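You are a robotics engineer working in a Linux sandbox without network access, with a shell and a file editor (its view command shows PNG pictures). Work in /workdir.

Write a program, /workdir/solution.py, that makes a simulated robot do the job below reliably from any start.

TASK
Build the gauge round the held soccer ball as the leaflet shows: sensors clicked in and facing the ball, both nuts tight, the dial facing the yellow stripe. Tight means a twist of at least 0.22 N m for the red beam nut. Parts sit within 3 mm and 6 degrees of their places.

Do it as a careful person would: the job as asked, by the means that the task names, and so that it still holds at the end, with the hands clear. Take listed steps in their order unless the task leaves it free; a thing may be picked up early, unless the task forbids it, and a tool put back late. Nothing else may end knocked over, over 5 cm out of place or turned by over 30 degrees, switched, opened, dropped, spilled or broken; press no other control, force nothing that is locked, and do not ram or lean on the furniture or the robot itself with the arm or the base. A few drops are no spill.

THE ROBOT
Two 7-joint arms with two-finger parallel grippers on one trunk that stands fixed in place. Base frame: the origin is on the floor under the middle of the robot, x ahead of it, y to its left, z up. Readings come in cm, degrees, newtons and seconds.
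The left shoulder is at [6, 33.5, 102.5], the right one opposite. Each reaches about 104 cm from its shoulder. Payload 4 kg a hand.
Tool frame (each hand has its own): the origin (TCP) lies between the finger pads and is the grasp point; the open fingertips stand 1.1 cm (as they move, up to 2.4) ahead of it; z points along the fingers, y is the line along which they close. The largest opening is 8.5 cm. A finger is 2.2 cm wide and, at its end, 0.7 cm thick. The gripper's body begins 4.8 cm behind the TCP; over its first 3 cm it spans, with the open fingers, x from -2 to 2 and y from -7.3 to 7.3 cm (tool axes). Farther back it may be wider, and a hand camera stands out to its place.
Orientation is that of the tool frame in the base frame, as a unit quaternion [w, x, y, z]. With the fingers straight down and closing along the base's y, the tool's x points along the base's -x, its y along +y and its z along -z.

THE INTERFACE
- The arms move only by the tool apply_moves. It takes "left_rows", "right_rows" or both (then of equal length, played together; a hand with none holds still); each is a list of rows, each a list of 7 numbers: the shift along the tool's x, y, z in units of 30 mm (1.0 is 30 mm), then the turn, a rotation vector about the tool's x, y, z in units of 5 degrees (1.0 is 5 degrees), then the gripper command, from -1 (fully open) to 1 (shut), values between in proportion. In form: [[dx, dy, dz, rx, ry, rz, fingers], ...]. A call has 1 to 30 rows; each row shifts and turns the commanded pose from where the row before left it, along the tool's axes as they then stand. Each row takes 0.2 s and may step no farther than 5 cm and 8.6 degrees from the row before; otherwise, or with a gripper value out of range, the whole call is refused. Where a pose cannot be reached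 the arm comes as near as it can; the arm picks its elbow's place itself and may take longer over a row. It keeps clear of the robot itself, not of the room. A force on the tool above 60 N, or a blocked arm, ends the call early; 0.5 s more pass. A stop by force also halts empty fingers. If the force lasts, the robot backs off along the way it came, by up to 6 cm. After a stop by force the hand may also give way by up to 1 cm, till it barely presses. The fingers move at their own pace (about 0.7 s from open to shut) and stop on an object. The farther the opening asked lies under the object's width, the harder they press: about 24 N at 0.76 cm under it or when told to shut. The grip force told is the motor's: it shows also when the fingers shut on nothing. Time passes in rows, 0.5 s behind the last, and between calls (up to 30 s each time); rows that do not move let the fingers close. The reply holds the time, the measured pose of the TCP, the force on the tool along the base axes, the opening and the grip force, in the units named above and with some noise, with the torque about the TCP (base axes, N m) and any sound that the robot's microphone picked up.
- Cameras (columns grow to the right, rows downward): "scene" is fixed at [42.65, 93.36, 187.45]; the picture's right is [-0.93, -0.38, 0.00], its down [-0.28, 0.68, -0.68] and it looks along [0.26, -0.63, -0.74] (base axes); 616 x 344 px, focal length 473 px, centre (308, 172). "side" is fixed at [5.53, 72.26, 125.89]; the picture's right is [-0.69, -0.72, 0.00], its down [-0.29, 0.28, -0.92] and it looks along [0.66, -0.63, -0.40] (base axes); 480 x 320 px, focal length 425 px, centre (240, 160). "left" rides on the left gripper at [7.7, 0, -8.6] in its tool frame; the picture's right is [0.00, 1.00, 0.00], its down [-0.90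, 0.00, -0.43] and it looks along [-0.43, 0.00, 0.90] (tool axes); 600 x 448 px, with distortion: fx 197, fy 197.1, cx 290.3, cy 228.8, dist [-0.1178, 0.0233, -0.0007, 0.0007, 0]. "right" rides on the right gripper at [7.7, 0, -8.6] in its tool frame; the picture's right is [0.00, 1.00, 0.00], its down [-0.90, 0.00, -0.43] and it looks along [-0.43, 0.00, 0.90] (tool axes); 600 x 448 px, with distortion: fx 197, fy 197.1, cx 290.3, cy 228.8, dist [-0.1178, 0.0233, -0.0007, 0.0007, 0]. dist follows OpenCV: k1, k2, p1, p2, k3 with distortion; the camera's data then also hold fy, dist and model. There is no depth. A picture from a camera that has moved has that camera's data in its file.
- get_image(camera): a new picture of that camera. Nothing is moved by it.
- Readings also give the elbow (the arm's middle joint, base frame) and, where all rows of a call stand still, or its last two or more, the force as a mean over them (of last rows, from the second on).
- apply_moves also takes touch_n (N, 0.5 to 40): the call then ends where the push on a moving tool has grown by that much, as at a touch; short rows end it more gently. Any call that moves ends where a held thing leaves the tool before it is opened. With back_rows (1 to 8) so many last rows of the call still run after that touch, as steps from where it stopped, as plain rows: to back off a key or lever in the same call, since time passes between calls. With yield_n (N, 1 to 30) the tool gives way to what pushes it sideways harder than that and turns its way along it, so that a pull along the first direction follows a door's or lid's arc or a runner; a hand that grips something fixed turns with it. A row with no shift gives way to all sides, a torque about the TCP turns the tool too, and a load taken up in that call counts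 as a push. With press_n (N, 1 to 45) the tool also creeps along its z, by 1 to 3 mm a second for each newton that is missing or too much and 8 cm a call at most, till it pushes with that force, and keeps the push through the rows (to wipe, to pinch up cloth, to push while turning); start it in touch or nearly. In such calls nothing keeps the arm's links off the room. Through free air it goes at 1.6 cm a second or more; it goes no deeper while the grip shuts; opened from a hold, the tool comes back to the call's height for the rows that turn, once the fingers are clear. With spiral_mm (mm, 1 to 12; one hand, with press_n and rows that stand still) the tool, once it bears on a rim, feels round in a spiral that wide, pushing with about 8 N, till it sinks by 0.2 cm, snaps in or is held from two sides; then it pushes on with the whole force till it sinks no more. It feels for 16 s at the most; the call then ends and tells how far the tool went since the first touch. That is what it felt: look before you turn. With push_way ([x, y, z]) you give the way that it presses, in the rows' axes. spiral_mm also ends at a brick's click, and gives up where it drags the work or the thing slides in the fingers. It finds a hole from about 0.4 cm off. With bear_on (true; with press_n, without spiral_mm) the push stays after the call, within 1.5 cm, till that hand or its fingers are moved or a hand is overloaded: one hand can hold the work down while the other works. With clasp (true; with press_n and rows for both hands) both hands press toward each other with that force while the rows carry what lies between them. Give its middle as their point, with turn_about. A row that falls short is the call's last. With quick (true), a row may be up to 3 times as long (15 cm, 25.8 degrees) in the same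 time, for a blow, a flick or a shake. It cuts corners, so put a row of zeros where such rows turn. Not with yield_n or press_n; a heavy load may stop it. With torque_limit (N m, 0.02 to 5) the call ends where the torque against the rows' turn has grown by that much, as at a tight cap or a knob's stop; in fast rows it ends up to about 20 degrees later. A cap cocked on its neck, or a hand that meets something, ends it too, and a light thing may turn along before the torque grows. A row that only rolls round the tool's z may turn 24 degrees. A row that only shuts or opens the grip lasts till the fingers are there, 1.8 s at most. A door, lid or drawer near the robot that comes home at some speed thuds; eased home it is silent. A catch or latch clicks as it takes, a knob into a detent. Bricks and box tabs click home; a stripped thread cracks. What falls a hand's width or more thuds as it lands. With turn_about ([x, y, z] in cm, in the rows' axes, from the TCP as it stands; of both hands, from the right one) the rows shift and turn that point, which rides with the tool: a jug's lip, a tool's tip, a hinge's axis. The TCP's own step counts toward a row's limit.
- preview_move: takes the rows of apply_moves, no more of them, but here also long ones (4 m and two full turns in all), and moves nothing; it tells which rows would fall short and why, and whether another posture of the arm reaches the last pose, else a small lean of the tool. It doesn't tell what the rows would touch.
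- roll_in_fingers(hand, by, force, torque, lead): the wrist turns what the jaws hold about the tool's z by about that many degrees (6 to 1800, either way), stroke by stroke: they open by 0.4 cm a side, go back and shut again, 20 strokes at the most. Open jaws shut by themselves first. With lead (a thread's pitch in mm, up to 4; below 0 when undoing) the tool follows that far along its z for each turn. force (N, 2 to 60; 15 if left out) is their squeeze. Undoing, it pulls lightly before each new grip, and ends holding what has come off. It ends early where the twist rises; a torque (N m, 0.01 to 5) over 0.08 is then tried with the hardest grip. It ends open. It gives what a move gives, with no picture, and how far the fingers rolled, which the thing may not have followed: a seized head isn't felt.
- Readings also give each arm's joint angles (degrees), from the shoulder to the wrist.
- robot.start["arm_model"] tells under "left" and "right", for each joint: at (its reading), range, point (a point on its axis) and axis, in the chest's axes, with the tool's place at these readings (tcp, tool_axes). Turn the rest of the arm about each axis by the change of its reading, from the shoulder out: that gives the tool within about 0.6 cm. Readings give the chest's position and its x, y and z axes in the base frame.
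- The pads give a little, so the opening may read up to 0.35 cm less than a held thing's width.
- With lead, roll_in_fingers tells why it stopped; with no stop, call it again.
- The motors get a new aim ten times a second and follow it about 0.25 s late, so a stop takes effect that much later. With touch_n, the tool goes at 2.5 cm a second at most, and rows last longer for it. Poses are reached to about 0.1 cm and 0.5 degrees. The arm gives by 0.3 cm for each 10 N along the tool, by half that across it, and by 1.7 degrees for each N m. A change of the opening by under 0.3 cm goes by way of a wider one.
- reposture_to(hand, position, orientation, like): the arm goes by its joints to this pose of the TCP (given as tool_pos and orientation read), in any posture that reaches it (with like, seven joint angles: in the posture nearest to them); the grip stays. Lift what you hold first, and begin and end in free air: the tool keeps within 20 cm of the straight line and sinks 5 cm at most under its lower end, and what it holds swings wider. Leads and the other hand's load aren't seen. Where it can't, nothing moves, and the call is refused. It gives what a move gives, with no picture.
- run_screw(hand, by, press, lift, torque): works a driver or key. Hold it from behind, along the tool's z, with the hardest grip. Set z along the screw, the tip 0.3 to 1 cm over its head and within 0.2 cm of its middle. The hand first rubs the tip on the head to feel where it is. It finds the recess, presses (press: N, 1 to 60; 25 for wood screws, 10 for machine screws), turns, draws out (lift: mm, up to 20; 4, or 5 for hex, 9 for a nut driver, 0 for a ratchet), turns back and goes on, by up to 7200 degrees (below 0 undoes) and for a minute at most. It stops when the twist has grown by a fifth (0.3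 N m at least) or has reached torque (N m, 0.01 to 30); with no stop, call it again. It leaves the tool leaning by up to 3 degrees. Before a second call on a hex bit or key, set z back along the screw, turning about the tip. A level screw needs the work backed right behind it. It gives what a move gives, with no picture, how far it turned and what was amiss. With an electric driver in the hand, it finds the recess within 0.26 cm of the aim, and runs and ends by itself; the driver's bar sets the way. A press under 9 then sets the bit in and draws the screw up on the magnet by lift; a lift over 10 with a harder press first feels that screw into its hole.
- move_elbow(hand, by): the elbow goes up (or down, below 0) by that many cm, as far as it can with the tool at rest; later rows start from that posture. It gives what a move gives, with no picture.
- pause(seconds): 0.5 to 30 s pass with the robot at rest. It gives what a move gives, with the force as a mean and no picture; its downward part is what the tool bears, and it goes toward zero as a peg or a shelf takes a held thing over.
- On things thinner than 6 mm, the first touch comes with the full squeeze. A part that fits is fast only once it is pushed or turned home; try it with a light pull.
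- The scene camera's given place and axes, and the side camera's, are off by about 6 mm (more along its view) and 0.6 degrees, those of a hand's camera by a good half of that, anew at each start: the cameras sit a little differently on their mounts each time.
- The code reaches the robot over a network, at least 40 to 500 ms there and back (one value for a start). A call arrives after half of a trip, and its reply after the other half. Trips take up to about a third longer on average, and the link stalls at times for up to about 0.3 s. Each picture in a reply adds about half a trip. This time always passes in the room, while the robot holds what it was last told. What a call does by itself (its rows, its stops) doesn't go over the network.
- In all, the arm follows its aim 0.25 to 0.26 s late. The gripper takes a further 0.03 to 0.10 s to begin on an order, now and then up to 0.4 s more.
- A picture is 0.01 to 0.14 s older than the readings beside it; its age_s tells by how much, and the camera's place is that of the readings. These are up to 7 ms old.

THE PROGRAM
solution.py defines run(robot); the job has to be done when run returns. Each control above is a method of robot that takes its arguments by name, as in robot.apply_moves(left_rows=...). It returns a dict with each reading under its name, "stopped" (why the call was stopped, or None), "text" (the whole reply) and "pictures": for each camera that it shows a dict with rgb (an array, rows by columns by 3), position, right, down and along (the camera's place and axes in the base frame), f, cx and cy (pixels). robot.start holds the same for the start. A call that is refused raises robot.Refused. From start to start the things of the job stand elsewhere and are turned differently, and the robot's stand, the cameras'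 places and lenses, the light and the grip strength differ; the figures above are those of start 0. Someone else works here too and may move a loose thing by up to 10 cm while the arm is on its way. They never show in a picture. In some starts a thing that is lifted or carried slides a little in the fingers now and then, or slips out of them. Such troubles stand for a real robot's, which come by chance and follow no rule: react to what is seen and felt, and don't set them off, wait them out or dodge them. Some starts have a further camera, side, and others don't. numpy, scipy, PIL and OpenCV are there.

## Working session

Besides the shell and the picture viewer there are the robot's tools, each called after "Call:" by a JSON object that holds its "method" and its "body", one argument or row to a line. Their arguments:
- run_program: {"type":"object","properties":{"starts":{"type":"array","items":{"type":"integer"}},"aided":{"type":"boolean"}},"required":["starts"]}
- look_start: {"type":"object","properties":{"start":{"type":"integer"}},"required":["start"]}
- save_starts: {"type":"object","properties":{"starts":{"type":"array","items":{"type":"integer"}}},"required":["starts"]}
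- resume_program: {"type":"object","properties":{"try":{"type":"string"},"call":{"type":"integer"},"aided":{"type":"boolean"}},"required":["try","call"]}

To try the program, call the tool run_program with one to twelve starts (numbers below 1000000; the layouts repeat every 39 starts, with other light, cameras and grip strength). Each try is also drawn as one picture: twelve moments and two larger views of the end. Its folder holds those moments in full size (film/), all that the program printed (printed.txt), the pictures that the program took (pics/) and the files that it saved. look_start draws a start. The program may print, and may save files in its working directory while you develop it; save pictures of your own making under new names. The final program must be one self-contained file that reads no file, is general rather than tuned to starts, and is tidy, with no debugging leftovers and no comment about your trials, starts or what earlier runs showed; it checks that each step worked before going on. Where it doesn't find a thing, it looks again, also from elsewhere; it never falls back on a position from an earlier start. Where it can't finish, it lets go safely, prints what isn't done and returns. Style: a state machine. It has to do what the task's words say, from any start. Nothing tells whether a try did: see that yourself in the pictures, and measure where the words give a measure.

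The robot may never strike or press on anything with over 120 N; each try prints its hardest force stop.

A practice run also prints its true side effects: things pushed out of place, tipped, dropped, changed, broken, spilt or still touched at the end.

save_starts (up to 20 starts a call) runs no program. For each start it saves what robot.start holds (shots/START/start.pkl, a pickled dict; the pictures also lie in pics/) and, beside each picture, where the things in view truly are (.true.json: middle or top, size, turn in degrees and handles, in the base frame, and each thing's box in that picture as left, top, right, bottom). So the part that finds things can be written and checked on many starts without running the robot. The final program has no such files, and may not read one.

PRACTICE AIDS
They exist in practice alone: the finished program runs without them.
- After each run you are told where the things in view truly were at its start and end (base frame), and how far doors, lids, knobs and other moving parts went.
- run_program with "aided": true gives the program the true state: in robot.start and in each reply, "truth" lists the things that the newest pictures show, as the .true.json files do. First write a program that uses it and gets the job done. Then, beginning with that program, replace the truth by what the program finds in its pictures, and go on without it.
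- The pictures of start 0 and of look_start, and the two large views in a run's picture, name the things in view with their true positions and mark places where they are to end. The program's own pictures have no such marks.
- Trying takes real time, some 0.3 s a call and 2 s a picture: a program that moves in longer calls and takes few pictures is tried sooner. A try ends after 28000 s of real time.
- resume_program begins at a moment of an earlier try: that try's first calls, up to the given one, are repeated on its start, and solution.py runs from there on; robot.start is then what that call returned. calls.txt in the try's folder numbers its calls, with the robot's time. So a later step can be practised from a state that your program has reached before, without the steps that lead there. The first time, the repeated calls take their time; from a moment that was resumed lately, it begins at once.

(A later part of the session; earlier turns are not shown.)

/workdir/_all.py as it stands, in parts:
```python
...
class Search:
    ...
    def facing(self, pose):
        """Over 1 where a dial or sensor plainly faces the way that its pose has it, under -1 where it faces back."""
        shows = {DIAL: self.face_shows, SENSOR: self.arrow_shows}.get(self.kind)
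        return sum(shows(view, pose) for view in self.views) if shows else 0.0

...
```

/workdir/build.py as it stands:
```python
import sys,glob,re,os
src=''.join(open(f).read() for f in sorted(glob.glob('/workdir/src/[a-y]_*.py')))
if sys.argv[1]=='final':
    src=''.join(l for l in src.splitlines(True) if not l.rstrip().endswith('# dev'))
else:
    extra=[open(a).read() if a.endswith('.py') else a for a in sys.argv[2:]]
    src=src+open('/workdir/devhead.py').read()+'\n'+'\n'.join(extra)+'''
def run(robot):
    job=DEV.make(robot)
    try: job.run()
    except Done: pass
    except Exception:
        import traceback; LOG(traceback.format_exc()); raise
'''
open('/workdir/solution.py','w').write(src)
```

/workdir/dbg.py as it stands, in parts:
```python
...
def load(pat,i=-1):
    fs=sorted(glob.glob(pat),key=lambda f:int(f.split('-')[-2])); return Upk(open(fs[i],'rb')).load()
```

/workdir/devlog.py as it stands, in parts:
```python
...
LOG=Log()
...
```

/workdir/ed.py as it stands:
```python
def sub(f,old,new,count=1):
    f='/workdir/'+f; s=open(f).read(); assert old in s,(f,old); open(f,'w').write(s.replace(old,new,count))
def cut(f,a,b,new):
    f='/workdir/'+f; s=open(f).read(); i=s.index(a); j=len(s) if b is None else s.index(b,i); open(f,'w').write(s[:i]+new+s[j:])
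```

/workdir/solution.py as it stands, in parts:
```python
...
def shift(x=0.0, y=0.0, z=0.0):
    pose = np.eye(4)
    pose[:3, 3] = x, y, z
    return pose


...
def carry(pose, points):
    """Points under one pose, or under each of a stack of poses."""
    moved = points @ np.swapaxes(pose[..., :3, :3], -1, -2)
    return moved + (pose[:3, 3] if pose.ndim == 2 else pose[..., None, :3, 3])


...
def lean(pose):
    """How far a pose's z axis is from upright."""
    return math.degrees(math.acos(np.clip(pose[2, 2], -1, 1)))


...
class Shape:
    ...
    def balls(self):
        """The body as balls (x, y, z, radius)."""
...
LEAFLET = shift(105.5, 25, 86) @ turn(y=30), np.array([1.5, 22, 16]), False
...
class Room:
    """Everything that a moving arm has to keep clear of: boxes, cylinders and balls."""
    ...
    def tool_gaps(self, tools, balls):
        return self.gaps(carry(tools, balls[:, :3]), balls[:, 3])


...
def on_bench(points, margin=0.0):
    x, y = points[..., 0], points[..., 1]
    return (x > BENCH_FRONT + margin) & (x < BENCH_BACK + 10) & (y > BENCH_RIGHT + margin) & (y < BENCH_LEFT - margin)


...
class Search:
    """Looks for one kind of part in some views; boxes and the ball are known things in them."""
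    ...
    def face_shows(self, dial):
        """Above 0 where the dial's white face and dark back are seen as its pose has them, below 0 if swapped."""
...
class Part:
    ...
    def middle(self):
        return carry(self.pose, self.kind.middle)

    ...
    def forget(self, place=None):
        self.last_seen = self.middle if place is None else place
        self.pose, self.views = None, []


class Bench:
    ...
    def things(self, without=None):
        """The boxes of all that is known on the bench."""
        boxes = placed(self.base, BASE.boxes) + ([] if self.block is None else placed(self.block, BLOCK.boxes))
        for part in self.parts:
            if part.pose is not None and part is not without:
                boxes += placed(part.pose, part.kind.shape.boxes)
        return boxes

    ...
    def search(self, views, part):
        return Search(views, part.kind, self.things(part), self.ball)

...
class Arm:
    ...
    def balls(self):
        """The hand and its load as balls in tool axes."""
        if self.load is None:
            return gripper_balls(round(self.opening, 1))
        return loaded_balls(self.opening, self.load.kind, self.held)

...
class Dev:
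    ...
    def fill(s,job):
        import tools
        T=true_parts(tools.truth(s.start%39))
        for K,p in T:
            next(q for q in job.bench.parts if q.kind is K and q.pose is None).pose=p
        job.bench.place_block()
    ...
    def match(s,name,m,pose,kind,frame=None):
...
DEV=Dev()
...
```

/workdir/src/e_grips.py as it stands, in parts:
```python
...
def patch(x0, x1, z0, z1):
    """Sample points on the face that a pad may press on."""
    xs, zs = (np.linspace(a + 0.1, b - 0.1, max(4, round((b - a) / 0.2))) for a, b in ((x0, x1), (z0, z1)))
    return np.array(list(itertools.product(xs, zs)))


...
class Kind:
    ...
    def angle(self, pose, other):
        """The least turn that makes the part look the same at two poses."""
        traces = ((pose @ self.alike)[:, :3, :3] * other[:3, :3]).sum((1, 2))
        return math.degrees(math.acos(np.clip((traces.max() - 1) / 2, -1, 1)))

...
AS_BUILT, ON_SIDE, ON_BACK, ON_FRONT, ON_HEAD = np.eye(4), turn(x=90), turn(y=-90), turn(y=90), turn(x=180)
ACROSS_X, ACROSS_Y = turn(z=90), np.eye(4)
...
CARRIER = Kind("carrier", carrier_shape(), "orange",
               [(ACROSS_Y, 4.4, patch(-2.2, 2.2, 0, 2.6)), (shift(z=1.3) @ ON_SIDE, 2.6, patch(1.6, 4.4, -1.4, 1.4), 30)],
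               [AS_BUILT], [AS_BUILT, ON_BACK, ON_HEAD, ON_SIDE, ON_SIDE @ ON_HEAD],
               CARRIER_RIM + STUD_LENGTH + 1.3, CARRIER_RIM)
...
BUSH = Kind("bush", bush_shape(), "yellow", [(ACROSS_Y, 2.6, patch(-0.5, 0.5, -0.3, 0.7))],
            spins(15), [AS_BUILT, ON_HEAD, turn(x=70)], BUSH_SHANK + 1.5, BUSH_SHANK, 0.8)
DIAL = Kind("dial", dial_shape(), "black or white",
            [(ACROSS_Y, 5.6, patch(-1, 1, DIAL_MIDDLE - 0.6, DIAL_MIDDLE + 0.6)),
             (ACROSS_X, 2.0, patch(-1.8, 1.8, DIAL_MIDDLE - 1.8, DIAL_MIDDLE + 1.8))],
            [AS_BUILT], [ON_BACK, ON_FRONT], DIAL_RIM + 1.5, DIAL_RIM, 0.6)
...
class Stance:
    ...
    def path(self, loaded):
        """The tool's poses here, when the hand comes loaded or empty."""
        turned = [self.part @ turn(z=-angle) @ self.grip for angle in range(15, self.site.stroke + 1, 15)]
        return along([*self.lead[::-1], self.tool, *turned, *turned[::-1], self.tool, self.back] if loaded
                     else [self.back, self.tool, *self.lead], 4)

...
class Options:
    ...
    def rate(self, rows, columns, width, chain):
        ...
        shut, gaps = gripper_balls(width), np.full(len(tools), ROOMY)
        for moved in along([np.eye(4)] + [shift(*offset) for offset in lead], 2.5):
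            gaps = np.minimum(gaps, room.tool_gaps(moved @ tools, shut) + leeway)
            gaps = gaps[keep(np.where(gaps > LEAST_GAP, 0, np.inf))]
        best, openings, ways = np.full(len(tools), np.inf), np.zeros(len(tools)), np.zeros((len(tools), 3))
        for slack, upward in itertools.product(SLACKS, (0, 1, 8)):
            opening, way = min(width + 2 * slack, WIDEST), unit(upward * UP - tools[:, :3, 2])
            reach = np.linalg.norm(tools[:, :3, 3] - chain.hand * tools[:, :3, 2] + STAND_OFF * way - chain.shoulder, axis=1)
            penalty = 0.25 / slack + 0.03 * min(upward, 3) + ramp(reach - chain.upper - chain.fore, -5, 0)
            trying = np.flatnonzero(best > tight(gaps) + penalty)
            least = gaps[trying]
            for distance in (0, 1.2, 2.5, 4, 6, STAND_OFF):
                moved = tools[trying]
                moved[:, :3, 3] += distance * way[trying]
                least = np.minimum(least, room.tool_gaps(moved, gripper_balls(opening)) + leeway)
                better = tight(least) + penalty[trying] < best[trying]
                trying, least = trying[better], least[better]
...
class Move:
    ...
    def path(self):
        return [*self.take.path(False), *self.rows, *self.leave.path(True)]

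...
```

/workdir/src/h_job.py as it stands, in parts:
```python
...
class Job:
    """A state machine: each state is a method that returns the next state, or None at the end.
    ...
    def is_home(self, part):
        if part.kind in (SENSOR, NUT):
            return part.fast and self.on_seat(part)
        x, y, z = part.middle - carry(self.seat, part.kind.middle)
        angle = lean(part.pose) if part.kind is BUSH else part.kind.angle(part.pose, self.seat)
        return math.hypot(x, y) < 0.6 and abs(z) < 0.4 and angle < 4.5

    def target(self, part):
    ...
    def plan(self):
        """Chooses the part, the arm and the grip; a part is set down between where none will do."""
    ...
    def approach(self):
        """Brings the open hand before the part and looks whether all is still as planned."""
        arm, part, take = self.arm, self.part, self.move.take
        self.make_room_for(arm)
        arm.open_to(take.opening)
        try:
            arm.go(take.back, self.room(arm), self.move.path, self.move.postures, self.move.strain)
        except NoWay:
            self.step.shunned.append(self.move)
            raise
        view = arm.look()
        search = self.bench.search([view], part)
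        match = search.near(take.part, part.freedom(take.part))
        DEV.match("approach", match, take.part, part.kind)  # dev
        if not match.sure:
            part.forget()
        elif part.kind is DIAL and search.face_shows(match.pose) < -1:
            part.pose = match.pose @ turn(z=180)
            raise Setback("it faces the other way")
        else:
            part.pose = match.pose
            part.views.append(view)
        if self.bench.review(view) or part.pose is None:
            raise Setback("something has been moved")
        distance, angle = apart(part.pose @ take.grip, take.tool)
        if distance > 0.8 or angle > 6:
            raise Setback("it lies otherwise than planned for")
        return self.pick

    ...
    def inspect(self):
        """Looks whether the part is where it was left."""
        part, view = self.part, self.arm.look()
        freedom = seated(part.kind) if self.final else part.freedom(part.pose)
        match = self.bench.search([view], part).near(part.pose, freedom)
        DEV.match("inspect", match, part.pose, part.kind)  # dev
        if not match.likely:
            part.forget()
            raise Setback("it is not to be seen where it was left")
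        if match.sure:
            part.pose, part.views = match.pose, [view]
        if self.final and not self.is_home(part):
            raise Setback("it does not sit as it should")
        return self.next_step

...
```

```bash
cd /workdir; export OPENBLAS_NUM_THREADS=1; n=$(grep -n "== bush/plan" runs/020_start11/log.txt | head -1 | cut -d: -f1); tail -n +$n runs/020_start11/log.txt | grep -v "strain\|preview\|posture off" | cut -c1-190 | head -70; grep -h "match inspect" runs/020_start*/log.txt | wc -l; for s in 8 9 12 14 15; do awk '/== bush\/inspect/{f=1} f&&/match inspect/{print; f=0}' runs/020_start$s/log.txt; done;  for s in 8 9 12 14 15; do awk '/== dial\/inspect/{f=1} f&&/match inspect/{print; f=0}' runs/020_start$s/log.txt; done
```

```text
== bush/plan n 511 cpu 134 mem 316
plan True 0 right 5.28 0.00 p[61.1 -0.1 77.3] yaw-37 pitch60 camup 4.40 -> p[ 70.6  -9.2 107. ] yaw-30 pitch60 camup 4.40
== bush/approach n 511 cpu 138 mem 316
  #513 t1320.9 l apply11  p[ 42.17  38.11 107.82] F[0.2, -1.2, -0.2] T[-0.03, 0.01, 0.0] w5.21/0.1 J[56, -19, 50, 115, 21, 53, -13]  
  #514 t1322.2 r apply1  p[ 42.11 -41.99 107.64] F[0.01, 0.09, 0.02] T[0.0, -0.02, 0.01] w4.42/0.0 J[-6, -8, 13, 114, -8, 51, 23]  
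  #516 t1328.0 r apply15  p[55.46  4.15 80.95] F[-0.6, 0.0, 0.0] T[0.08, 0.02, 0.02] w4.42/0.1 J[74, 68, 24, 70, 42, 64, -126]  
  #517 picture right
  match approach [ 0.02  0.03 -0.  ][ 0. -0.  0.] sup 0.83 n 58 sc 0.62 ERR [-0.03 -0.04 -0.02] tilt 0/0
== bush/pick n 517 cpu 139 mem 316
  #518 t1333.0 r apply5 {'touch_n': 6} p[61.22 -0.09 77.53] F[-0.1, -0.2, 0.3] T[0.03, -0.03, -0.03] w4.42/0.1 J[68, 72, 26, 71, 44, 56, -126]  
  #519 picture right
  match alone [-0.02  0.03  0.  ][-0. -0.  0.] sup 0.85 n 44 sc 0.56 ERR [-0.05 -0.01 -0.02] tilt 0/0
  match between [-0.01  0.01  0.  ][ 0. -0.  0.] sup 0.82 n 100 sc 0.66 ERR [-0.04 -0.03 -0.02] tilt 0/0
  #520 t1334.8 r apply1 {'touch_n': 6} p[61.12  0.02 77.25] F[0.7, -0.8, -0.5] T[-0.05, -0.01, 0.03] w4.42/0.1 J[68, 72, 26, 70, 44, 56, -126]  
  #521 t1336.2 r apply1  p[61.12  0.05 77.25] F[0.1, 0.17, -0.12] T[-0.04, 0.0, 0.0] w2.55/22.5 J[68, 72, 26, 70, 44, 56, -126]  
== bush/bring n 521 cpu 139 mem 316
  #522 t1341.5 r apply21  p[ 70.56  -9.24 109.16] F[-0.2, 0.0, -0.6] T[0.01, 0.01, -0.02] w2.55/23.0 J[56, 39, 26, 73, 49, 55, -92]  
== bush/put n 522 cpu 139 mem 316
  #523 picture right
  match hold [ 0.04  0.01 -0.16][-0.   2.1 -0. ] sup 0.87 n 33 sc 0.45 ERR [-0.2   0.03  0.14] tilt 0/2 prior [-0.15  0.02 -0.02]
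  #524 t1343.4 r apply1  p[ 70.51  -9.12 109.28] F[0.1, -0.8, -0.1] T[0.02, 0.0, -0.01] w2.55/22.6 J[54, 39, 24, 71, 46, 56, -89]  
  #525 t1344.5 r apply1  p[ 70.56  -9.23 109.13] F[0.7, -1.0, -1.4] T[0.0, 0.04, 0.0] w2.55/22.3 J[54, 39, 24, 71, 46, 56, -89]  
  #526 t1345.6 r apply1  p[ 70.71  -9.25 109.21] F[-0.6, 0.1, -0.1] T[0.03, -0.01, 0.01] w2.55/23.0 J[54, 39, 24, 70, 46, 56, -89]  
  #527 t1349.2 r apply19 {'touch_n': 5} p[ 70.68  -9.12 106.8 ] F[-0.5, 2.3, 0.9] T[0.03, 0.01, -0.01] w2.55/22.9 J[54, 41, 25, 73, 47, 54, -92] stopped in row 13 (right hand): the force on 
height 0.46
== bush/sink n 527 cpu 139 mem 316
== bush/release n 527 cpu 139 mem 316
  #528 t1350.5 r apply1  p[ 70.7   -9.33 106.81] F[-0.12, 0.23, 0.2] T[0.0, 0.0, -0.01] w4.41/0.1 J[54, 40, 25, 73, 47, 54, -92]  
  #529 t1352.2 r apply4  p[ 64.53  -5.91 110.63] F[0.8, -0.5, -0.5] T[0.01, 0.02, 0.01] w4.41/0.1 J[62, 36, 25, 74, 47, 62, -93]  
== bush/inspect n 529 cpu 139 mem 316
  #530 picture right
  match inspect [ 0.21 -0.1  -0.33][-4.7 -2.9  0.1] sup 0.85 n 34 sc 0.59 ERR [ 0.11 -0.17 -0.34] tilt 0/6
SETBACK it does not sit as it should
== bush/recover n 530 cpu 140 mem 316
== bush/look_round n 530 cpu 140 mem 316
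== bush/next_step n 530 cpu 140 mem 316
== bush/plan n 530 cpu 140 mem 316
SETBACK there is no way to take it to its place
== bush/recover n 530 cpu 169 mem 737
== bush/look_round n 530 cpu 169 mem 737
== bush/next_step n 530 cpu 169 mem 737
== bush/plan n 530 cpu 169 mem 737
SETBACK there is no way to take it to its place
== bush/recover n 530 cpu 196 mem 737
== bush/look_round n 530 cpu 196 mem 737
== bush/next_step n 530 cpu 196 mem 737
== bush/plan n 530 cpu 196 mem 737
SETBACK there is no way to take it to its place
== bush/recover n 530 cpu 225 mem 737
== bush/look_round n 530 cpu 225 mem 737
== bush/next_step n 530 cpu 225 mem 737
== bush/plan n 530 cpu 225 mem 737
SETBACK there is no way to take it to its place
== bush/recover n 530 cpu 254 mem 737
== bush/look_round n 530 cpu 254 mem 737
== bush/next_step n 530 cpu 254 mem 737
== bush/plan n 530 cpu 254 mem 737
SETBACK there is no way to take it to its place
== bush/recover n 530 cpu 282 mem 737
== bush/look_round n 530 cpu 282 mem 737
== bush/next_step n 530 cpu 282 mem 737
== bush/plan n 530 cpu 282 mem 737
SETBACK there is no way to take it to its place
== bush/recover n 530 cpu 311 mem 737
== bush/look_round n 530 cpu 311 mem 737
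== bush/next_step n 530 cpu 311 mem 737
== bush/plan n 530 cpu 311 mem 737
SETBACK there is no way to take it to its place
== bush/recover n 530 cpu 341 mem 737
== bush/look_round n 530 cpu 341 mem 737
103
  match inspect [ 0.12  0.07 -0.29][-1.9 -1.2  0. ] sup 0.83 n 34 sc 0.52 ERR [ 0.04 -0.01 -0.31] tilt 0/2
  match inspect [-0.03  0.05  0.06][-0.  -0.4  0. ] sup 0.81 n 39 sc 0.52 ERR [-0.01 -0.07  0.08] tilt 0/0
  match inspect [ 0.02 -0.01  0.09][ 0.6 -0.2 -0. ] sup 0.89 n 50 sc 0.59 ERR [ 0.08 -0.12  0.09] tilt 0/1
  match inspect [-0.07 -0.08 -0.09][ 0.2 -0.3  0. ] sup 0.93 n 40 sc 0.54 ERR [ 0.08 -0.06 -0.07] tilt 0/0
  match inspect [-0.08  0.03  0.08][-0.3 -0.6  0. ] sup 0.86 n 48 sc 0.56 ERR [-0.19  0.1   0.09] tilt 0/1
  match inspect [ 0.    0.13 -0.32][ 0.4  0.7 -0.9] sup 0.89 n 71 sc 0.30 ERR [-0.1   0.16 -0.34] tilt 0/1
  match inspect [ 0.07  0.16 -0.35][ 0.7 -2.2 -0.2] sup 0.84 n 67 sc 0.40 ERR [ 0.25 -0.03 -0.32] tilt 0/2
  match inspect [-0.04  0.09 -0.28][ 0.5  1.  -0.6] sup 0.90 n 72 sc 0.27 ERR [-0.01 -0.   -0.28] tilt 0/1
  match inspect [-0.61 -0.02 -0.01][ 0.3  0.  -0. ] sup 0.53 n 42 sc 0.09 ERR [-32.17  -0.29  32.  ] tilt 90/0
```

```bash
cd /workdir; export OPENBLAS_NUM_THREADS=1; n=$(grep -n "== right carrier/plan" runs/020_start13/log.txt | head -1 | cut -d: -f1); tail -n +$n runs/020_start13/log.txt | grep  "^plan\|SETBACK\|found\|== .*plan" | cut -c1-190 | head -40; ls runs/020_start13/st_*plan* | tail -5
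```

```text
== right carrier/plan n 128 cpu 68 mem 256
plan False 0 right 7.78 0.00 p[ 67.  -36.   77.4] yaw-21 pitch0 camup 6.20 -> p[ 57.3 -27.2  77.4] yaw60 pitch0 camup 6.20
== right carrier/plan n 144 cpu 76 mem 256
plan True 0 right 4.68 1.52 p[ 56.9 -27.4  76.8] yaw61 pitch60 camup 6.20 -> p[ 71.8 -27.8  89. ] yaw90 pitch60 camup 6.20
== left carrier/plan n 162 cpu 79 mem 256
plan False 0 right 6.50 0.00 p[ 69.4 -52.8  77.4] yaw-133 pitch0 camup 6.20 -> p[ 57.3 -24.8  77.4] yaw-60 pitch0 camup 6.20
SETBACK it is not between the fingers
  found carrier [ 76.7 -60.6  75.3] lean 0 yaw -106 sup 0.90 n 360 sc 0.74 true [76.7, -60.8, 75.3] tilt 0
  found carrier [ 76.7 -60.6  75.5] lean 1 yaw -106 sup 0.90 n 361 sc 0.74 true [76.7, -60.8, 75.3] tilt 0
  found carrier [ 76.7 -60.6  75.3] lean 0 yaw -106 sup 0.90 n 360 sc 0.74 true [76.7, -60.8, 75.3] tilt 0
== left carrier/plan n 179 cpu 89 mem 256
SETBACK there is no way to take it to its place
== left carrier/plan n 179 cpu 92 mem 256
SETBACK there is no way to take it to its place
== left carrier/plan n 179 cpu 95 mem 256
SETBACK there is no way to take it to its place
== left carrier/plan n 179 cpu 97 mem 256
SETBACK there is no way to take it to its place
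== left carrier/plan n 179 cpu 100 mem 256
SETBACK there is no way to take it to its place
== left carrier/plan n 179 cpu 102 mem 256
SETBACK there is no way to take it to its place
== left carrier/plan n 179 cpu 105 mem 256
SETBACK there is no way to take it to its place
== left carrier/plan n 179 cpu 108 mem 256
SETBACK there is no way to take it to its place
runs/020_start13/st_179-421.7-97-plan.pkl
runs/020_start13/st_37-50.3-4-plan.pkl
runs/020_start13/st_55-116.5-16-plan.pkl
runs/020_start13/st_74-163.4-28-plan.pkl
runs/020_start13/st_98-224.8-40-plan.pkl
```

```bash
cd /workdir; export OPENBLAS_NUM_THREADS=1; grep -h "found carrier" runs/020_start13/log.txt | head -3; for r in runs/01[1-9]_* runs/020_*; do grep "SETBACK" $r/log.txt | grep -v "no way to take" | sed "s|^|$r |" | head -6; done | cut -c6-120; cat fk.sh fr.sh; wc -l fake*.py
```

```text
  found carrier [ 68.9 -54.6  75.4] lean 0 yaw -105 sup 0.89 n 893 sc 0.77 true [68.9, -54.7, 75.3] tilt 0
  found carrier [ 66.5 -37.7  75.4] lean 0 yaw -105 sup 0.87 n 1003 sc 0.76 true [66.5, -37.8, 75.3] tilt 0
  found carrier [ 76.7 -60.6  75.3] lean 0 yaw -106 sup 0.90 n 360 sc 0.74 true [76.7, -60.8, 75.3] tilt 0
011_start0 SETBACK it does not go into its place
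011_start1 SETBACK it does not go into its place
011_start2 SETBACK it does not go into its place
011_start3 SETBACK stopped (right hand): the held thing left the tool; the commanded pose is now the measured one
012_start1 SETBACK stopped in row 4 (right hand): the arm was blocked (upper arm on something outside); the command
012_start2 SETBACK it is not where it was
012_start3 SETBACK stopped in row 8 (right hand): the arm was blocked (upper arm on something outside); the command
017_start4 SETBACK it does not go into its place
017_start6 SETBACK the fingers did not close on it
017_start7 SETBACK it does not go into its place
017_start8 SETBACK it does not go into its place
019_start0 SETBACK the right arm finds no way to its next place
019_start0 SETBACK the right arm finds no way to its next place
019_start0 SETBACK it is not to be seen where it was left
019_start0 SETBACK it is not to be seen where it was left
019_start0 SETBACK it is not to be seen where it was left
019_start0 SETBACK the part is not to be seen
019_start1 SETBACK stopped in row 16 (left hand): the held thing left the tool; the commanded pose is now the measu
019_start1 SETBACK stopped in row 4 (right hand): the arm was blocked (upper arm on something outside); the command
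019_start1 SETBACK the right arm finds no way to its next place
019_start1 SETBACK the right arm finds no way to its next place
019_start1 SETBACK the right arm finds no way to its next place
019_start1 SETBACK the right arm finds no way to its next place
019_start2 SETBACK stopped in row 3 (right hand): the arm was blocked (upper arm on something outside); the command
019_start2 SETBACK the right arm finds no way to its next place
019_start2 SETBACK the right arm finds no way to its next place
019_start2 SETBACK the right arm finds no way to its next place
019_start2 SETBACK the right arm finds no way to its next place
019_start2 SETBACK the right arm finds no way to its next place
019_start3 SETBACK stopped in row 9 (left hand): the held thing left the tool; the commanded pose is now the measur
019_start3 SETBACK stopped in row 9 (right hand): the arm was blocked (upper arm on something outside); the command
019_start3 SETBACK the right arm finds no way to its next place
019_start3 SETBACK the right arm finds no way to its next place
019_start3 SETBACK there is no place to put it
019_start3 SETBACK there is no place to put it
019_start4 SETBACK stopped in row 4 (right hand): the arm was blocked (upper arm on something outside); the command
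019_start4 SETBACK the right arm finds no way to its next place
019_start4 SETBACK the right arm finds no way to its next place
019_start4 SETBACK the right arm finds no way to its next place
019_start4 SETBACK the right arm finds no way to its next place
019_start4 SETBACK the right arm finds no way to its next place
019_start5 SETBACK stopped in row 6 (right hand): the arm was blocked (upper arm on something outside); the command
019_start5 SETBACK the right arm finds no way to its next place
019_start5 SETBACK the right arm finds no way to its next place
019_start5 SETBACK the right arm finds no way to its next place
019_start5 SETBACK the right arm finds no way to its next place
019_start5 SETBACK the right arm finds no way to its next place
019_start6 SETBACK it does not sit as it should
019_start6 SETBACK it lies otherwise than planned for
019_start6 SETBACK the left arm finds no way to its next place
019_start6 SETBACK the right arm finds no way to its next place
019_start6 SETBACK it lies otherwise than planned for
019_start6 SETBACK it is not between the fingers
019_start7 SETBACK it does not sit as it should
019_start7 SETBACK the left arm finds no way to its next place
019_start7 SETBACK the right arm finds no way to its next place
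019_start7 SETBACK it lies otherwise than planned for
019_start7 SETBACK stopped in row 5 (right hand): the arm was blocked (upper arm on something outside); the command
019_start7 SETBACK the right arm finds no way to its next place
020_start10 SETBACK it does not click
020_start10 SETBACK it does not click
020_start11 SETBACK it does not sit as it should
020_start12 SETBACK the fingers met something on their way to it
020_start13 SETBACK it is not between the fingers
020_start14 SETBACK it is not between the fingers
020_start14 SETBACK it is not to be seen where it was left
020_start15 SETBACK it is not between the fingers
020_start15 SETBACK something has been moved
020_start15 SETBACK it has left the fingers
020_start8 SETBACK the right arm finds no way to its next place
020_start9 SETBACK stopped in row 9 (left hand): the held thing left the tool; the commanded pose is now the measur
020_start9 SETBACK stopped in row 13 (left hand): the held thing left the tool; the commanded pose is now the measu
020_start9 SETBACK the right arm finds no way to its next place
020_start9 SETBACK the right arm finds no way to its next place
020_start9 SETBACK the right arm finds no way to its next place
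# fk.sh starts...
export OPENBLAS_NUM_THREADS=1
cp /workdir/solution.py /tmp/fsol/solution.py 2>/dev/null || (mkdir -p /tmp/fsol; cp /workdir/solution.py /tmp/fsol/)
printf '%s\n' "$@" | xargs -P ${P:-2} -I{} sh -c 'timeout 1500 python3 /workdir/fake.py {} > /tmp/fsol/out{}.txt 2>&1'
for i in "$@"; do echo "--- $i: $(tail -2 /tmp/fsol/out$i.txt | tr '\n' ' ') repos $(grep -c ' repos' /tmp/f_start$i/log.txt) $(grep 'robot time' /tmp/f_start$i/log.txt)"; grep -h "^plan\|SETB\|SHORT" /tmp/f_start$i/log.txt | awk '/SETB|SHORT|False/{print;f=1;next} f||$6>0.9{print} {f=0}' | cut -c1-170; done
56 fake.py
```

```bash
cd /workdir; export OPENBLAS_NUM_THREADS=1; for r in 012_start2 019_start6 019_start7 020_start12 020_start13 020_start14 020_start15; do echo "## $r"; grep -n "^==.*/\(pick\|approach\)\|SETBACK\|  found" runs/$r/log.txt | awk '/SETBACK (it is not between|it is not where|the fingers met|something has|it lies other)/{print prev; print; f=3; next} f>0&&/found/{print; f--} {if($0~/==/) prev=$0}' | cut -c1-130; done; cat fake.py; cat devhead.py
```

```text
## 012_start2
91:== left post/pick n 49 cpu 17
96:SETBACK it is not where it was
## 019_start6
243:== left spacer/approach n 125 cpu 120 mem 255
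257:SETBACK it lies otherwise than planned for
296:== left spacer/approach n 144 cpu 147 mem 255
304:SETBACK it lies otherwise than planned for
395:== left carrier/pick n 193 cpu 182 mem 255
399:SETBACK it is not between the fingers
412:  found carrier [ 70.1 -49.6  75.3] lean 0 yaw -83 sup 0.95 n 301 sc 0.76 true [70.0, -49.5, 75.3] tilt 0
413:  found carrier [ 70.1 -49.6  75.3] lean 1 yaw -83 sup 0.95 n 302 sc 0.76 true [70.0, -49.5, 75.3] tilt 0
414:  found carrier [ 70.1 -49.6  75.3] lean 0 yaw -83 sup 0.95 n 301 sc 0.76 true [70.0, -49.5, 75.3] tilt 0
## 019_start7
260:== left spacer/approach n 128 cpu 138 mem 256
268:SETBACK it lies otherwise than planned for
## 020_start12
78:== right post/pick n 42 cpu 50 mem 256
80:SETBACK the fingers met something on their way to it
93:  found post [ 71.8 -27.4  90.5] lean 0 yaw 90 sup 0.00 n 0 sc 0.00 true [65.9, 20.6, 75.5] tilt 90
94:  found post [65.8 20.5 75.4] lean 90 yaw 88 sup 0.56 n 212 sc 0.74 true [65.9, 20.6, 75.5] tilt 90
95:  found post [65.9 20.4 75. ] lean 89 yaw 87 sup 0.63 n 271 sc 0.69 true [65.9, 20.6, 75.5] tilt 90
## 020_start13
319:== left carrier/pick n 169 cpu 85 mem 256
323:SETBACK it is not between the fingers
336:  found carrier [ 76.7 -60.6  75.3] lean 0 yaw -106 sup 0.90 n 360 sc 0.74 true [76.7, -60.8, 75.3] tilt 0
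337:  found carrier [ 76.7 -60.6  75.5] lean 1 yaw -106 sup 0.90 n 361 sc 0.74 true [76.7, -60.8, 75.3] tilt 0
338:  found carrier [ 76.7 -60.6  75.3] lean 0 yaw -106 sup 0.90 n 360 sc 0.74 true [76.7, -60.8, 75.3] tilt 0
## 020_start14
641:== left nut/pick n 360 cpu 133 mem 323
645:SETBACK it is not between the fingers
659:  found nut [ 71.9   7.6 105.5] lean 0 yaw -90 sup 0.00 n 0 sc 0.00 true [57.4, 3.0, 74.9] tilt 0
660:  found nut [57.4  3.  74.9] lean 0 yaw -143 sup 1.00 n 104 sc 0.85 true [57.4, 3.0, 74.9] tilt 0
661:  found nut [57.4  2.9 74.6] lean 2 yaw -143 sup 0.99 n 103 sc 0.84 true [57.4, 3.0, 74.9] tilt 0
## 020_start15
368:== left carrier/pick n 195 cpu 91 mem 255
372:SETBACK it is not between the fingers
385:  found carrier [ 67.4 -47.4  75.3] lean 0 yaw -104 sup 0.93 n 321 sc 0.75 true [67.6, -47.4, 75.3] tilt 0
386:  found carrier [ 67.4 -47.3  75.4] lean 1 yaw -104 sup 0.92 n 318 sc 0.75 true [67.6, -47.4, 75.3] tilt 0
387:  found carrier [ 67.4 -47.4  75.3] lean 0 yaw -104 sup 0.93 n 321 sc 0.75 true [67.6, -47.4, 75.3] tilt 0
941:== dial/approach n 535 cpu 156 mem 318
948:SETBACK something has been moved
960:  found dial [ 71.7  -9.7 107. ] lean 0 yaw -0 sup 0.00 n 0 sc 0.00 true [58.3, -54.4, 80.4] tilt 1
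961:  found dial [ 58.1 -54.3  80.5] lean 0 yaw -6 sup 0.85 n 159 sc 0.65 true [58.3, -54.4, 80.4] tilt 1
962:  found dial [ 58.  -54.3  80.4] lean 2 yaw -6 sup 0.88 n 165 sc 0.65 true [58.3, -54.4, 80.4] tilt 1
"""kinematic stand-in to catch crashes offline"""
import sys,pickle,os,time,numpy as np
os.makedirs('/tmp/f_start%s'%sys.argv[1],exist_ok=True); os.chdir('/tmp/f_start%s'%sys.argv[1])
sys.path.insert(0,'/tmp/fsol')
import solution as S
S.LOG.f=open('log.txt','w')
for f in __import__('glob').glob('*.pkl'): os.remove(f)
class Robot:
    class Refused(Exception): pass
    def __init__(s,n):
        s.start=pickle.load(open(f'/workdir/shots/{n}/start.pkl','rb')); s.r=dict(s.start); s.t=0
        s.C={h:S.Chain(s.start,h) for h in S.SIDES}; s.q={h:np.array(s.start[h+'_joint angles']) for h in S.SIDES}; s.w={h:8.54 for h in S.SIDES}
    def reply(s):
        o={'stopped':None,'text':'snap','time':round(s.t,1)}
        for h in S.SIDES:
            T=s.C[h].forward(s.q[h][None])[0][0]; x,y,z,w=S.Rotation.from_matrix(T[:3,:3]).as_quat()
            o.update({h+'_tool_pos':T[:3,3],h+'_orientation':[w,x,y,z],h+'_joint angles':s.q[h],h+'_gripper_width':s.w[h],h+'_wrist_force':[0,0,0],h+'_mean force':[0,0,0],h+'_wrist_torque':[0,0,.5],h+'_grasp_force':0,h+'_elbow':s.C[h].forward(s.q[h][None])[1][0,3]})
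        return o
    def reposture_to(s,hand,position,orientation,like):
        s.t+=1+np.abs(s.q[hand]-like).max()/20; s.q[hand]=np.array(like); return s.reply()
    def move_elbow(s,**k): return s.reply()
    def apply_moves(s,**k):
        if k.get('torque_limit')==.15:
            s.k=getattr(s,'k',0)+1
            if s.k%2==0: s.w[job.arm.hand]=3.3; return dict(s.reply(),stopped='torque')
        for h in S.SIDES:
            T=s.C[h].forward(s.q[h][None])[0][0]
            for r in k.get(h+'_rows',[]):
                assert np.linalg.norm(r[:3])*3<5 and np.linalg.norm(r[3:6])*5<8.6,r
                T=T@S.nudge(np.r_[np.array(r[:3])*3,np.array(r[3:6])*5]); q,ok=s.C[h].follow(s.q[h][None],T); s.q[h]=q[0]; s.t+=.2
                if (not ok[0] or s.C[h].play(q).min()<0) and getattr(s,'said',0)!=S.LOG.n: s.said=S.LOG.n; S.LOG('SHORT',q.round())
                s.w[h]=8.54*(1-r[6])/2 if r[6]<1 else job.move.width*(S.LOG.tag[-4:]!='snap')
                if S.LOG.tag[-5:]=='screw': s.w[h]=max(s.w[h],3.3)
                if 'touch_n' in k and S.LOG.tag[-3:] in ('put','ink') and (T@job.arm.held-job.move.leave.part)[2,3]<0.05+.7*(job.part.kind is S.NUT and job.final): return dict(s.reply(),stopped='touch')
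        s.t+=.9; return s.reply()
    def preview_move(s,**k):
        for h in S.SIDES:
            T=s.C[h].forward(s.q[h][None])[0][0]; P=[T]
            for r in k.get(h+'_rows',[]): P.append(P[-1]@S.nudge(np.r_[np.array(r[:3])*3,np.array(r[3:6])*5]))
            if len(P)>1: return {'text':'every row is in reach' if np.isfinite(s.C[h].trace(s.q[h][None],S.along(P))[1][0]) else 'no'}
    def get_image(s,camera):
        p=dict(s.start['pictures'][camera]); T=s.C[camera].forward(s.q[camera][None])[0][0]@job.arms[camera].lens.given
        p.update(position=T[:3,3],right=T[:3,0],down=T[:3,1],along=T[:3,2]); return {'pictures':{camera:p}}
class M:
    def __init__(s,p): s.pose=p; s.sure=s.likely=True; s.refuted=False; s.support=s.score=s.merit=1; s.count=s.samples=99
S.Search.__init__=lambda *a,**k:None; S.Search.near=S.Search.fit=lambda s,p,f:M(p); S.Search.face_shows=lambda *a:1
S.find_stripe=lambda v:S.shift(71.83,-9.81,75.2); S.calibrate=lambda v,b:b; S.wood_tint=lambda v:np.zeros(3)
def find(s,part,views):
    if part is s.parts[0]: S.DEV.fill(job)
S.Bench.find=find
S.LOG.picture=lambda *a:None; S.DEV.match=lambda *a:None
if len(sys.argv)>2: exec(sys.argv[2])
r=Robot(int(sys.argv[1])); job=S.DEV.make(r)
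try: job.run()
except S.Done: pass
S.LOG('robot time',r.t,'cpu',time.process_time())
import sys,os,glob,json,pickle,re,resource
sys.path.insert(0,'/workdir')
from devlog import *
def true_parts(things):
    out=[]
    for t in things:
        c=t['centre']; n=t['name']; y=t['yaw']; z0,z1=t['foot_top_z']; T=shift(c[0],c[1],z0)@turn(z=y)
        if n=='profile post': out.append((POST,shift(*c)@turn(z=y)@turn(x=-t['tilt'])@shift(z=-15.3)))
        if n=='square spacer': out.append((SPACER,T))
        if n=='sensor carrier': out.append((CARRIER,T@shift(-1.8)))
        if n=='gauge beam': out.append((BEAM,T))
        if n=='gauge bush': out.append((BUSH,T@shift(z=1.4)))
        if n=='red beam nut': out.append((NUT,T))
        if n=='distance sensor': out.append((SENSOR,T@shift(z=1.0)))
        if n=='dial gauge': out.append((DIAL,T@turn(z=90)@shift(z=3.6)))
    return out


class Pk(pickle.Pickler):
    def persistent_id(s,o):
        if o is DEV.robot: return 'robot'
        if isinstance(o,View):
            if not hasattr(o,'file'):
                DEV.k+=1; o.file=os.path.abspath('view%d.pkl'%DEV.k)
                pickle.dump((o.smooth.astype(np.float16),o.tool,o.opening),open(o.file,'wb'))
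            return (o.file,o.lens)
        if isinstance(o,Kind): return 'g:'+o.name.upper()
        if isinstance(o,type) and globals().get(o.__name__) is o and o.__module__==Job.__module__: return 'g:'+o.__name__
class Upk(pickle.Unpickler):
    seen={}
    def persistent_load(s,i):
        if isinstance(i,tuple):
            if (id(s),i[0]) not in s.seen:
                v=View.__new__(View); sm,v.tool,v.opening=pickle.load(open(i[0],'rb')); v.smooth=sm.astype(np.float32)
                v.file,v.lens=i; v.maps={}; v.gripper=Solids(gripper_boxes(v.opening)); s.__dict__.setdefault('mine',{})
                return s.mine.setdefault(i[0],v)
        return DEV.robot if i=='robot' else globals()[i[2:]]
class Dev:
    stop_after=None; script=None; at=None; then=None; robot=None; resumed=None
    def begin(s,job,state):
        job.steps=[t for t in job.steps if t.kind not in s.skip]
        if s.resumed: state=getattr(job,s.then or s.resumed)
        if s.script: s.script(job); s.enter(job,job.finish); return getattr(job,s.then) if s.then else None
        return state
    def make(s,robot):
        st=robot.start; s.robot=robot
        s.start=int(re.findall(r'start(\d+)',os.getcwd())[-1])
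        if st['time']==0: return Job(robot)
        fs=sorted(glob.glob('/workdir/runs/%s/st_%d-*%s.pkl'%(*s.load,s.at or '')),key=lambda f:int(f.split('-')[-2])); f=fs[0]
        job=Upk(open(f,'rb')).load(); s.resumed=f.split('-')[-1][:-4]; LOG.n=s.load[1]; LOG.t=st['time']
        job.arms['left'].readings.update(st); LOG('RESUMED',f,st['time'])
        for a in job.arms.values():
            if apart(a.aimed,a.tool)[0]>.4: a.aimed=a.tool
        return job
    k=0; bad=0; cap=1750
    def enter(s,job,state):
        LOG.tag='%s/%s'%(job.step.name if job.step else '',state.__name__); LOG('==',LOG.tag,'n',LOG.n,'cpu %.0f'%time.process_time(),'mem',resource.getrusage(0).ru_maxrss//1000)
        s.k+=1
        if True:
            r=job.arms['left'].readings; r.pop('pictures',None)
            Pk(open('st_%d-%.1f-%d-%s.pkl'%(LOG.n,LOG.t,s.k,state.__name__),'wb')).dump(job)
        s.bad+=state.__name__=='recover'
        if LOG.t>s.cap or s.bad>12: raise Done()
        if state.__name__=='next_step':
            if s.stop_after is not None and sum(t.done for t in job.steps)>=s.stop_after: raise Done()
    def fill(s,job):
        import tools
        T=true_parts(tools.truth(s.start%39))
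        for K,p in T:
            next(q for q in job.bench.parts if q.kind is K and q.pose is None).pose=p
        job.bench.place_block()
    def found(s,part,m):
        if m is None: return LOG('  found',part.kind.name,None)
        c=carry(m.pose,CENTRE[part.kind.name]); tr=''
        T=[t for t in s.truth or [] if t['name']==NAMES[part.kind.name]]
        if T: t=min(T,key=lambda t:np.linalg.norm(t['centre']-c)); tr='true %s tilt %s'%(t['centre'],t.get('tilt'))
        LOG('  found',part.kind.name,c.round(1),'lean %.0f yaw %.0f sup %.2f n %d sc %.2f'%(lean(m.pose),np.degrees(np.arctan2(m.pose[1,0],m.pose[0,0])),m.support,m.count,m.score),tr)
    def review(s,bench,view,near):
        o=[]
        for p in near:
            m=bench.search([view],p).fit(p.pose,p.freedom(p.pose))
            if m.samples>=40 and m.merit<.45: o.append('%s %d %.2f %.2f'%(p.kind.name,m.samples,m.support,m.score))
        if o: LOG('  review',' | '.join(o))
    def match(s,name,m,pose,kind,frame=None):
        F=np.eye(4) if frame is None else frame.copy()
        if frame is None: F[:3,3]=carry(pose,kind.middle)
        tr=''
        if s.truth:
            c=carry(m.pose,CENTRE[kind.name]); T=[t for t in s.truth if t['name']==NAMES[kind.name]]
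            if T:
                t=min(T,key=lambda t:np.linalg.norm(t['centre']-c)); tr='ERR %s tilt %s/%.0f'%((c-t['centre']).round(2),t.get('tilt'),lean(m.pose))
                if frame is not None: tr+=' prior %s'%(carry(pose,CENTRE[kind.name])-t['centre']).round(2)
        LOG('  match',name,six(inverse(F)@m.pose@inverse(pose)@F),'sup %.2f n %d sc %.2f'%(m.support,m.count,m.score),tr)
        pickle.dump(dict(pose=m.pose,prior=pose),open('m%04d.pkl'%LOG.n,'wb'))
    def nut(s,job):
        job.arm.look()
        if s.truth: LOG('  nuts',[(t['centre'],t['yaw'],t['tilt']) for t in s.truth if 'nut' in t['name'] and t['centre'][2]>90])
    skip=()
    def predict(s,arm,rows): s.q=arm.chain.trace(arm.posture[None],rows)[0][-1,0]
    def compare(s,arm):
        if np.abs(s.q-arm.posture).max()>6: LOG('  posture off',s.q.round(),arm.posture.round())
    @property
    def truth(s):
        t=LOG.truth
        return t['things'] if isinstance(t,dict) and 'things' in t else t
NAMES=dict(post='profile post',spacer='square spacer',carrier='sensor carrier',beam='gauge beam',bush='gauge bush',nut='red beam nut',sensor='distance sensor',dial='dial gauge')
CENTRE={k:np.array(v,float) for k,v in dict(post=(0,0,15.3),spacer=(0,0,3),carrier=(1.8,0,1.3),beam=(0,0,.8),bush=(0,0,-.2),nut=(0,0,.9),sensor=(0,0,1.1),dial=(0,0,2.3)).items()}
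class Done(Exception): pass
DEV=Dev()
```

```bash
cd /workdir; export OPENBLAS_NUM_THREADS=1; cat > e1.py <<'E'
from ed import *
sub('src/e_grips.py','''               [(ACROSS_Y, 4.4, patch(-2.2, 2.2, 0, 2.6)), (shift(z=1.3) @ ON_SIDE, 2.6, patch(1.6, 4.4, -1.4, 1.4), 30)],
''','''               [(ACROSS_Y, 4.4, patch(-2.2, 2.2, 0, 2.6)), (shift(z=1.3) @ ON_SIDE, 2.6, patch(1.6, 4.4, -1.4, 1.4), 30),
                (shift(1.8) @ ACROSS_X, 7.96, patch(-1.4, 1.4, 0, 2.6), 15)],
''')
sub('src/e_grips.py','penalty = 0.25 / slack + 0.03','penalty = 0.5 / (opening - width) + 0.03')
sub('src/h_job.py','''        elif part.kind is DIAL and search.face_shows(match.pose) < -1:''','''        elif search.facing(match.pose) < -1:''')
sub('src/h_job.py','''        angle = lean(part.pose) if part.kind is BUSH else part.kind.angle(part.pose, self.seat)
        return math.hypot(x, y) < 0.6 and abs(z) < 0.4 and angle < 4.5
''','''        askew = lean(part.pose) > 12 if part.kind is BUSH else part.kind.angle(part.pose, self.seat) > 5
        return math.hypot(x, y) < 0.6 and -1 < z < 0.4 and not askew
''')
sub('src/h_job.py','''        if self.final and not self.is_home(part):
            raise''','''        if self.final and not self.is_home(part):
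            part.forget()
            raise''')
sub('fake.py','S.Search.face_shows=','S.Search.facing=')
E
python3 e1.py; python3 build.py dev; cat > t_mv.py <<'E'
import sys,pickle,os,time,numpy as np
os.makedirs('/tmp/mv_start0',exist_ok=True); os.chdir('/tmp/mv_start0'); sys.path.insert(0,'/workdir')
import solution as S, tools
from solution import *
S.LOG.f=open('/dev/null','w')
K=getattr(S,sys.argv[1]); rng=np.random.default_rng(int(sys.argv[2]))
class R:
    class Refused(Exception): pass
def make(L):
    r=R(); r.start=pickle.load(open(f'/workdir/shots/{L}/start.pkl','rb')); job=Job(r); DEV.start=L
    job.bench.base=shift(71.83,-9.81,75.2); DEV.fill(job); return job
for it in range(int(sys.argv[3])):
    L=rng.integers(39); job=make(L); b=job.bench
    steps=[s for s in job.steps if s.kind is K]; step=steps[-1]
    same=[p for p in b.parts if p.kind is K]; part=same[rng.integers(len(same))]
    for s in job.steps:
        if s is step: break
        p=next(p for p in b.parts if p.kind is s.kind and not p.built and p is not part); p.pose=b.base@s.seat; p.built=s.done=True
    old=part.middle
    for _ in range(100):
        a=rng.uniform(0,2*np.pi); d=rng.uniform(7,10); T=shift(d*np.cos(a),d*np.sin(a))@part.pose
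        if on_bench(carry(T,K.balls[:,:3]),1.5).all() and Room([LEAFLET,*b.things(part)],[*b.ball,11]).tool_gaps(T[None],K.balls)[0]>1: break
    else: continue
    part.pose=T; job.step=step; t=time.process_time()
    try: job.plan(); res='%s %s cost %.1f w %.1f'%(job.final,job.arm.hand,job.move.cost,job.move.width)
    except Setback as e: res='NOWAY'
    print(K.name,L,old[:2].round(),part.middle[:2].round(1),'yaw %.0f'%np.degrees(np.arctan2(T[1,0],T[0,0])),res,'%.0fs'%(time.process_time()-t),flush=True)
E
(timeout 550 python3 t_mv.py CARRIER 1 60 > /tmp/mv1.txt 2>&1 &  timeout 550 python3 t_mv.py SPACER 1 80 > /tmp/mv2.txt 2>&1; wait); wc -l /tmp/mv[12].txt; grep "NOWAY\|w 8.0\|Error" /tmp/mv1.txt; grep "NOWAY\|False\|Error" /tmp/mv2.txt
```

```text
   60 /tmp/mv1.txt
   80 /tmp/mv2.txt
  140 total
carrier 18 [ 69. -55.] [ 76.4 -57.7] yaw -111 False right cost 8.2 w 8.0 4s
carrier 34 [ 68. -41.] [ 76.  -37.1] yaw -84 False right cost 7.2 w 8.0 5s
carrier 22 [ 66. -55.] [ 74.9 -53.4] yaw -107 False right cost 8.0 w 8.0 5s
carrier 22 [ 65. -39.] [ 73.9 -40.6] yaw -86 False right cost 7.6 w 8.0 6s
carrier 34 [ 68. -41.] [ 75.6 -39.7] yaw -84 False right cost 7.2 w 8.0 4s
carrier 8 [ 69. -54.] [ 71.9 -62.6] yaw -125 False right cost 8.3 w 8.0 4s
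carrier 21 [ 68. -40.] [ 76.6 -41.5] yaw -95 False right cost 7.7 w 8.0 4s
carrier 13 [ 69. -54.] [ 76.1 -56.5] yaw -105 False right cost 7.9 w 8.0 4s
carrier 26 [ 72. -55.] [ 77.2 -48. ] yaw -94 False right cost 7.4 w 8.0 4s
carrier 38 [ 67. -40.] [ 76.1 -42.2] yaw -91 False right cost 7.4 w 8.0 4s
carrier 2 [ 74. -54.] [ 82.4 -51.9] yaw -80 False right cost 7.9 w 8.0 5s
carrier 28 [ 73. -54.] [ 77.2 -46.9] yaw -102 False right cost 7.9 w 8.0 4s
spacer 28 [ 84. -36.] [ 92.2 -37.7] yaw -102 False right cost 5.9 w 4.0 6s
spacer 2 [ 86. -40.] [ 86.4 -31. ] yaw -113 NOWAY 18s
spacer 21 [ 81. -41.] [ 88.7 -41.1] yaw -121 NOWAY 16s
spacer 10 [ 83. -44.] [ 80.3 -35.2] yaw -94 False right cost 5.5 w 4.0 7s
spacer 30 [ 80. -47.] [ 85.9 -39.1] yaw -113 False right cost 5.7 w 4.0 6s
spacer 38 [ 68. -49.] [ 61.5 -55.8] yaw -103 False right cost 6.7 w 4.0 6s
spacer 26 [ 75. -42.] [ 81.1 -35.1] yaw -87 False right cost 5.4 w 4.0 5s
spacer 1 [ 84. -35.] [ 83.7 -27.3] yaw -103 NOWAY 4s
spacer 2 [ 86. -40.] [ 94.2 -38.5] yaw -113 NOWAY 18s
spacer 38 [ 74. -39.] [ 80.7 -33.8] yaw -97 False right cost 7.3 w 4.0 5s
spacer 35 [ 75. -36.] [ 82.8 -33.5] yaw -93 False right cost 6.9 w 4.0 5s
```

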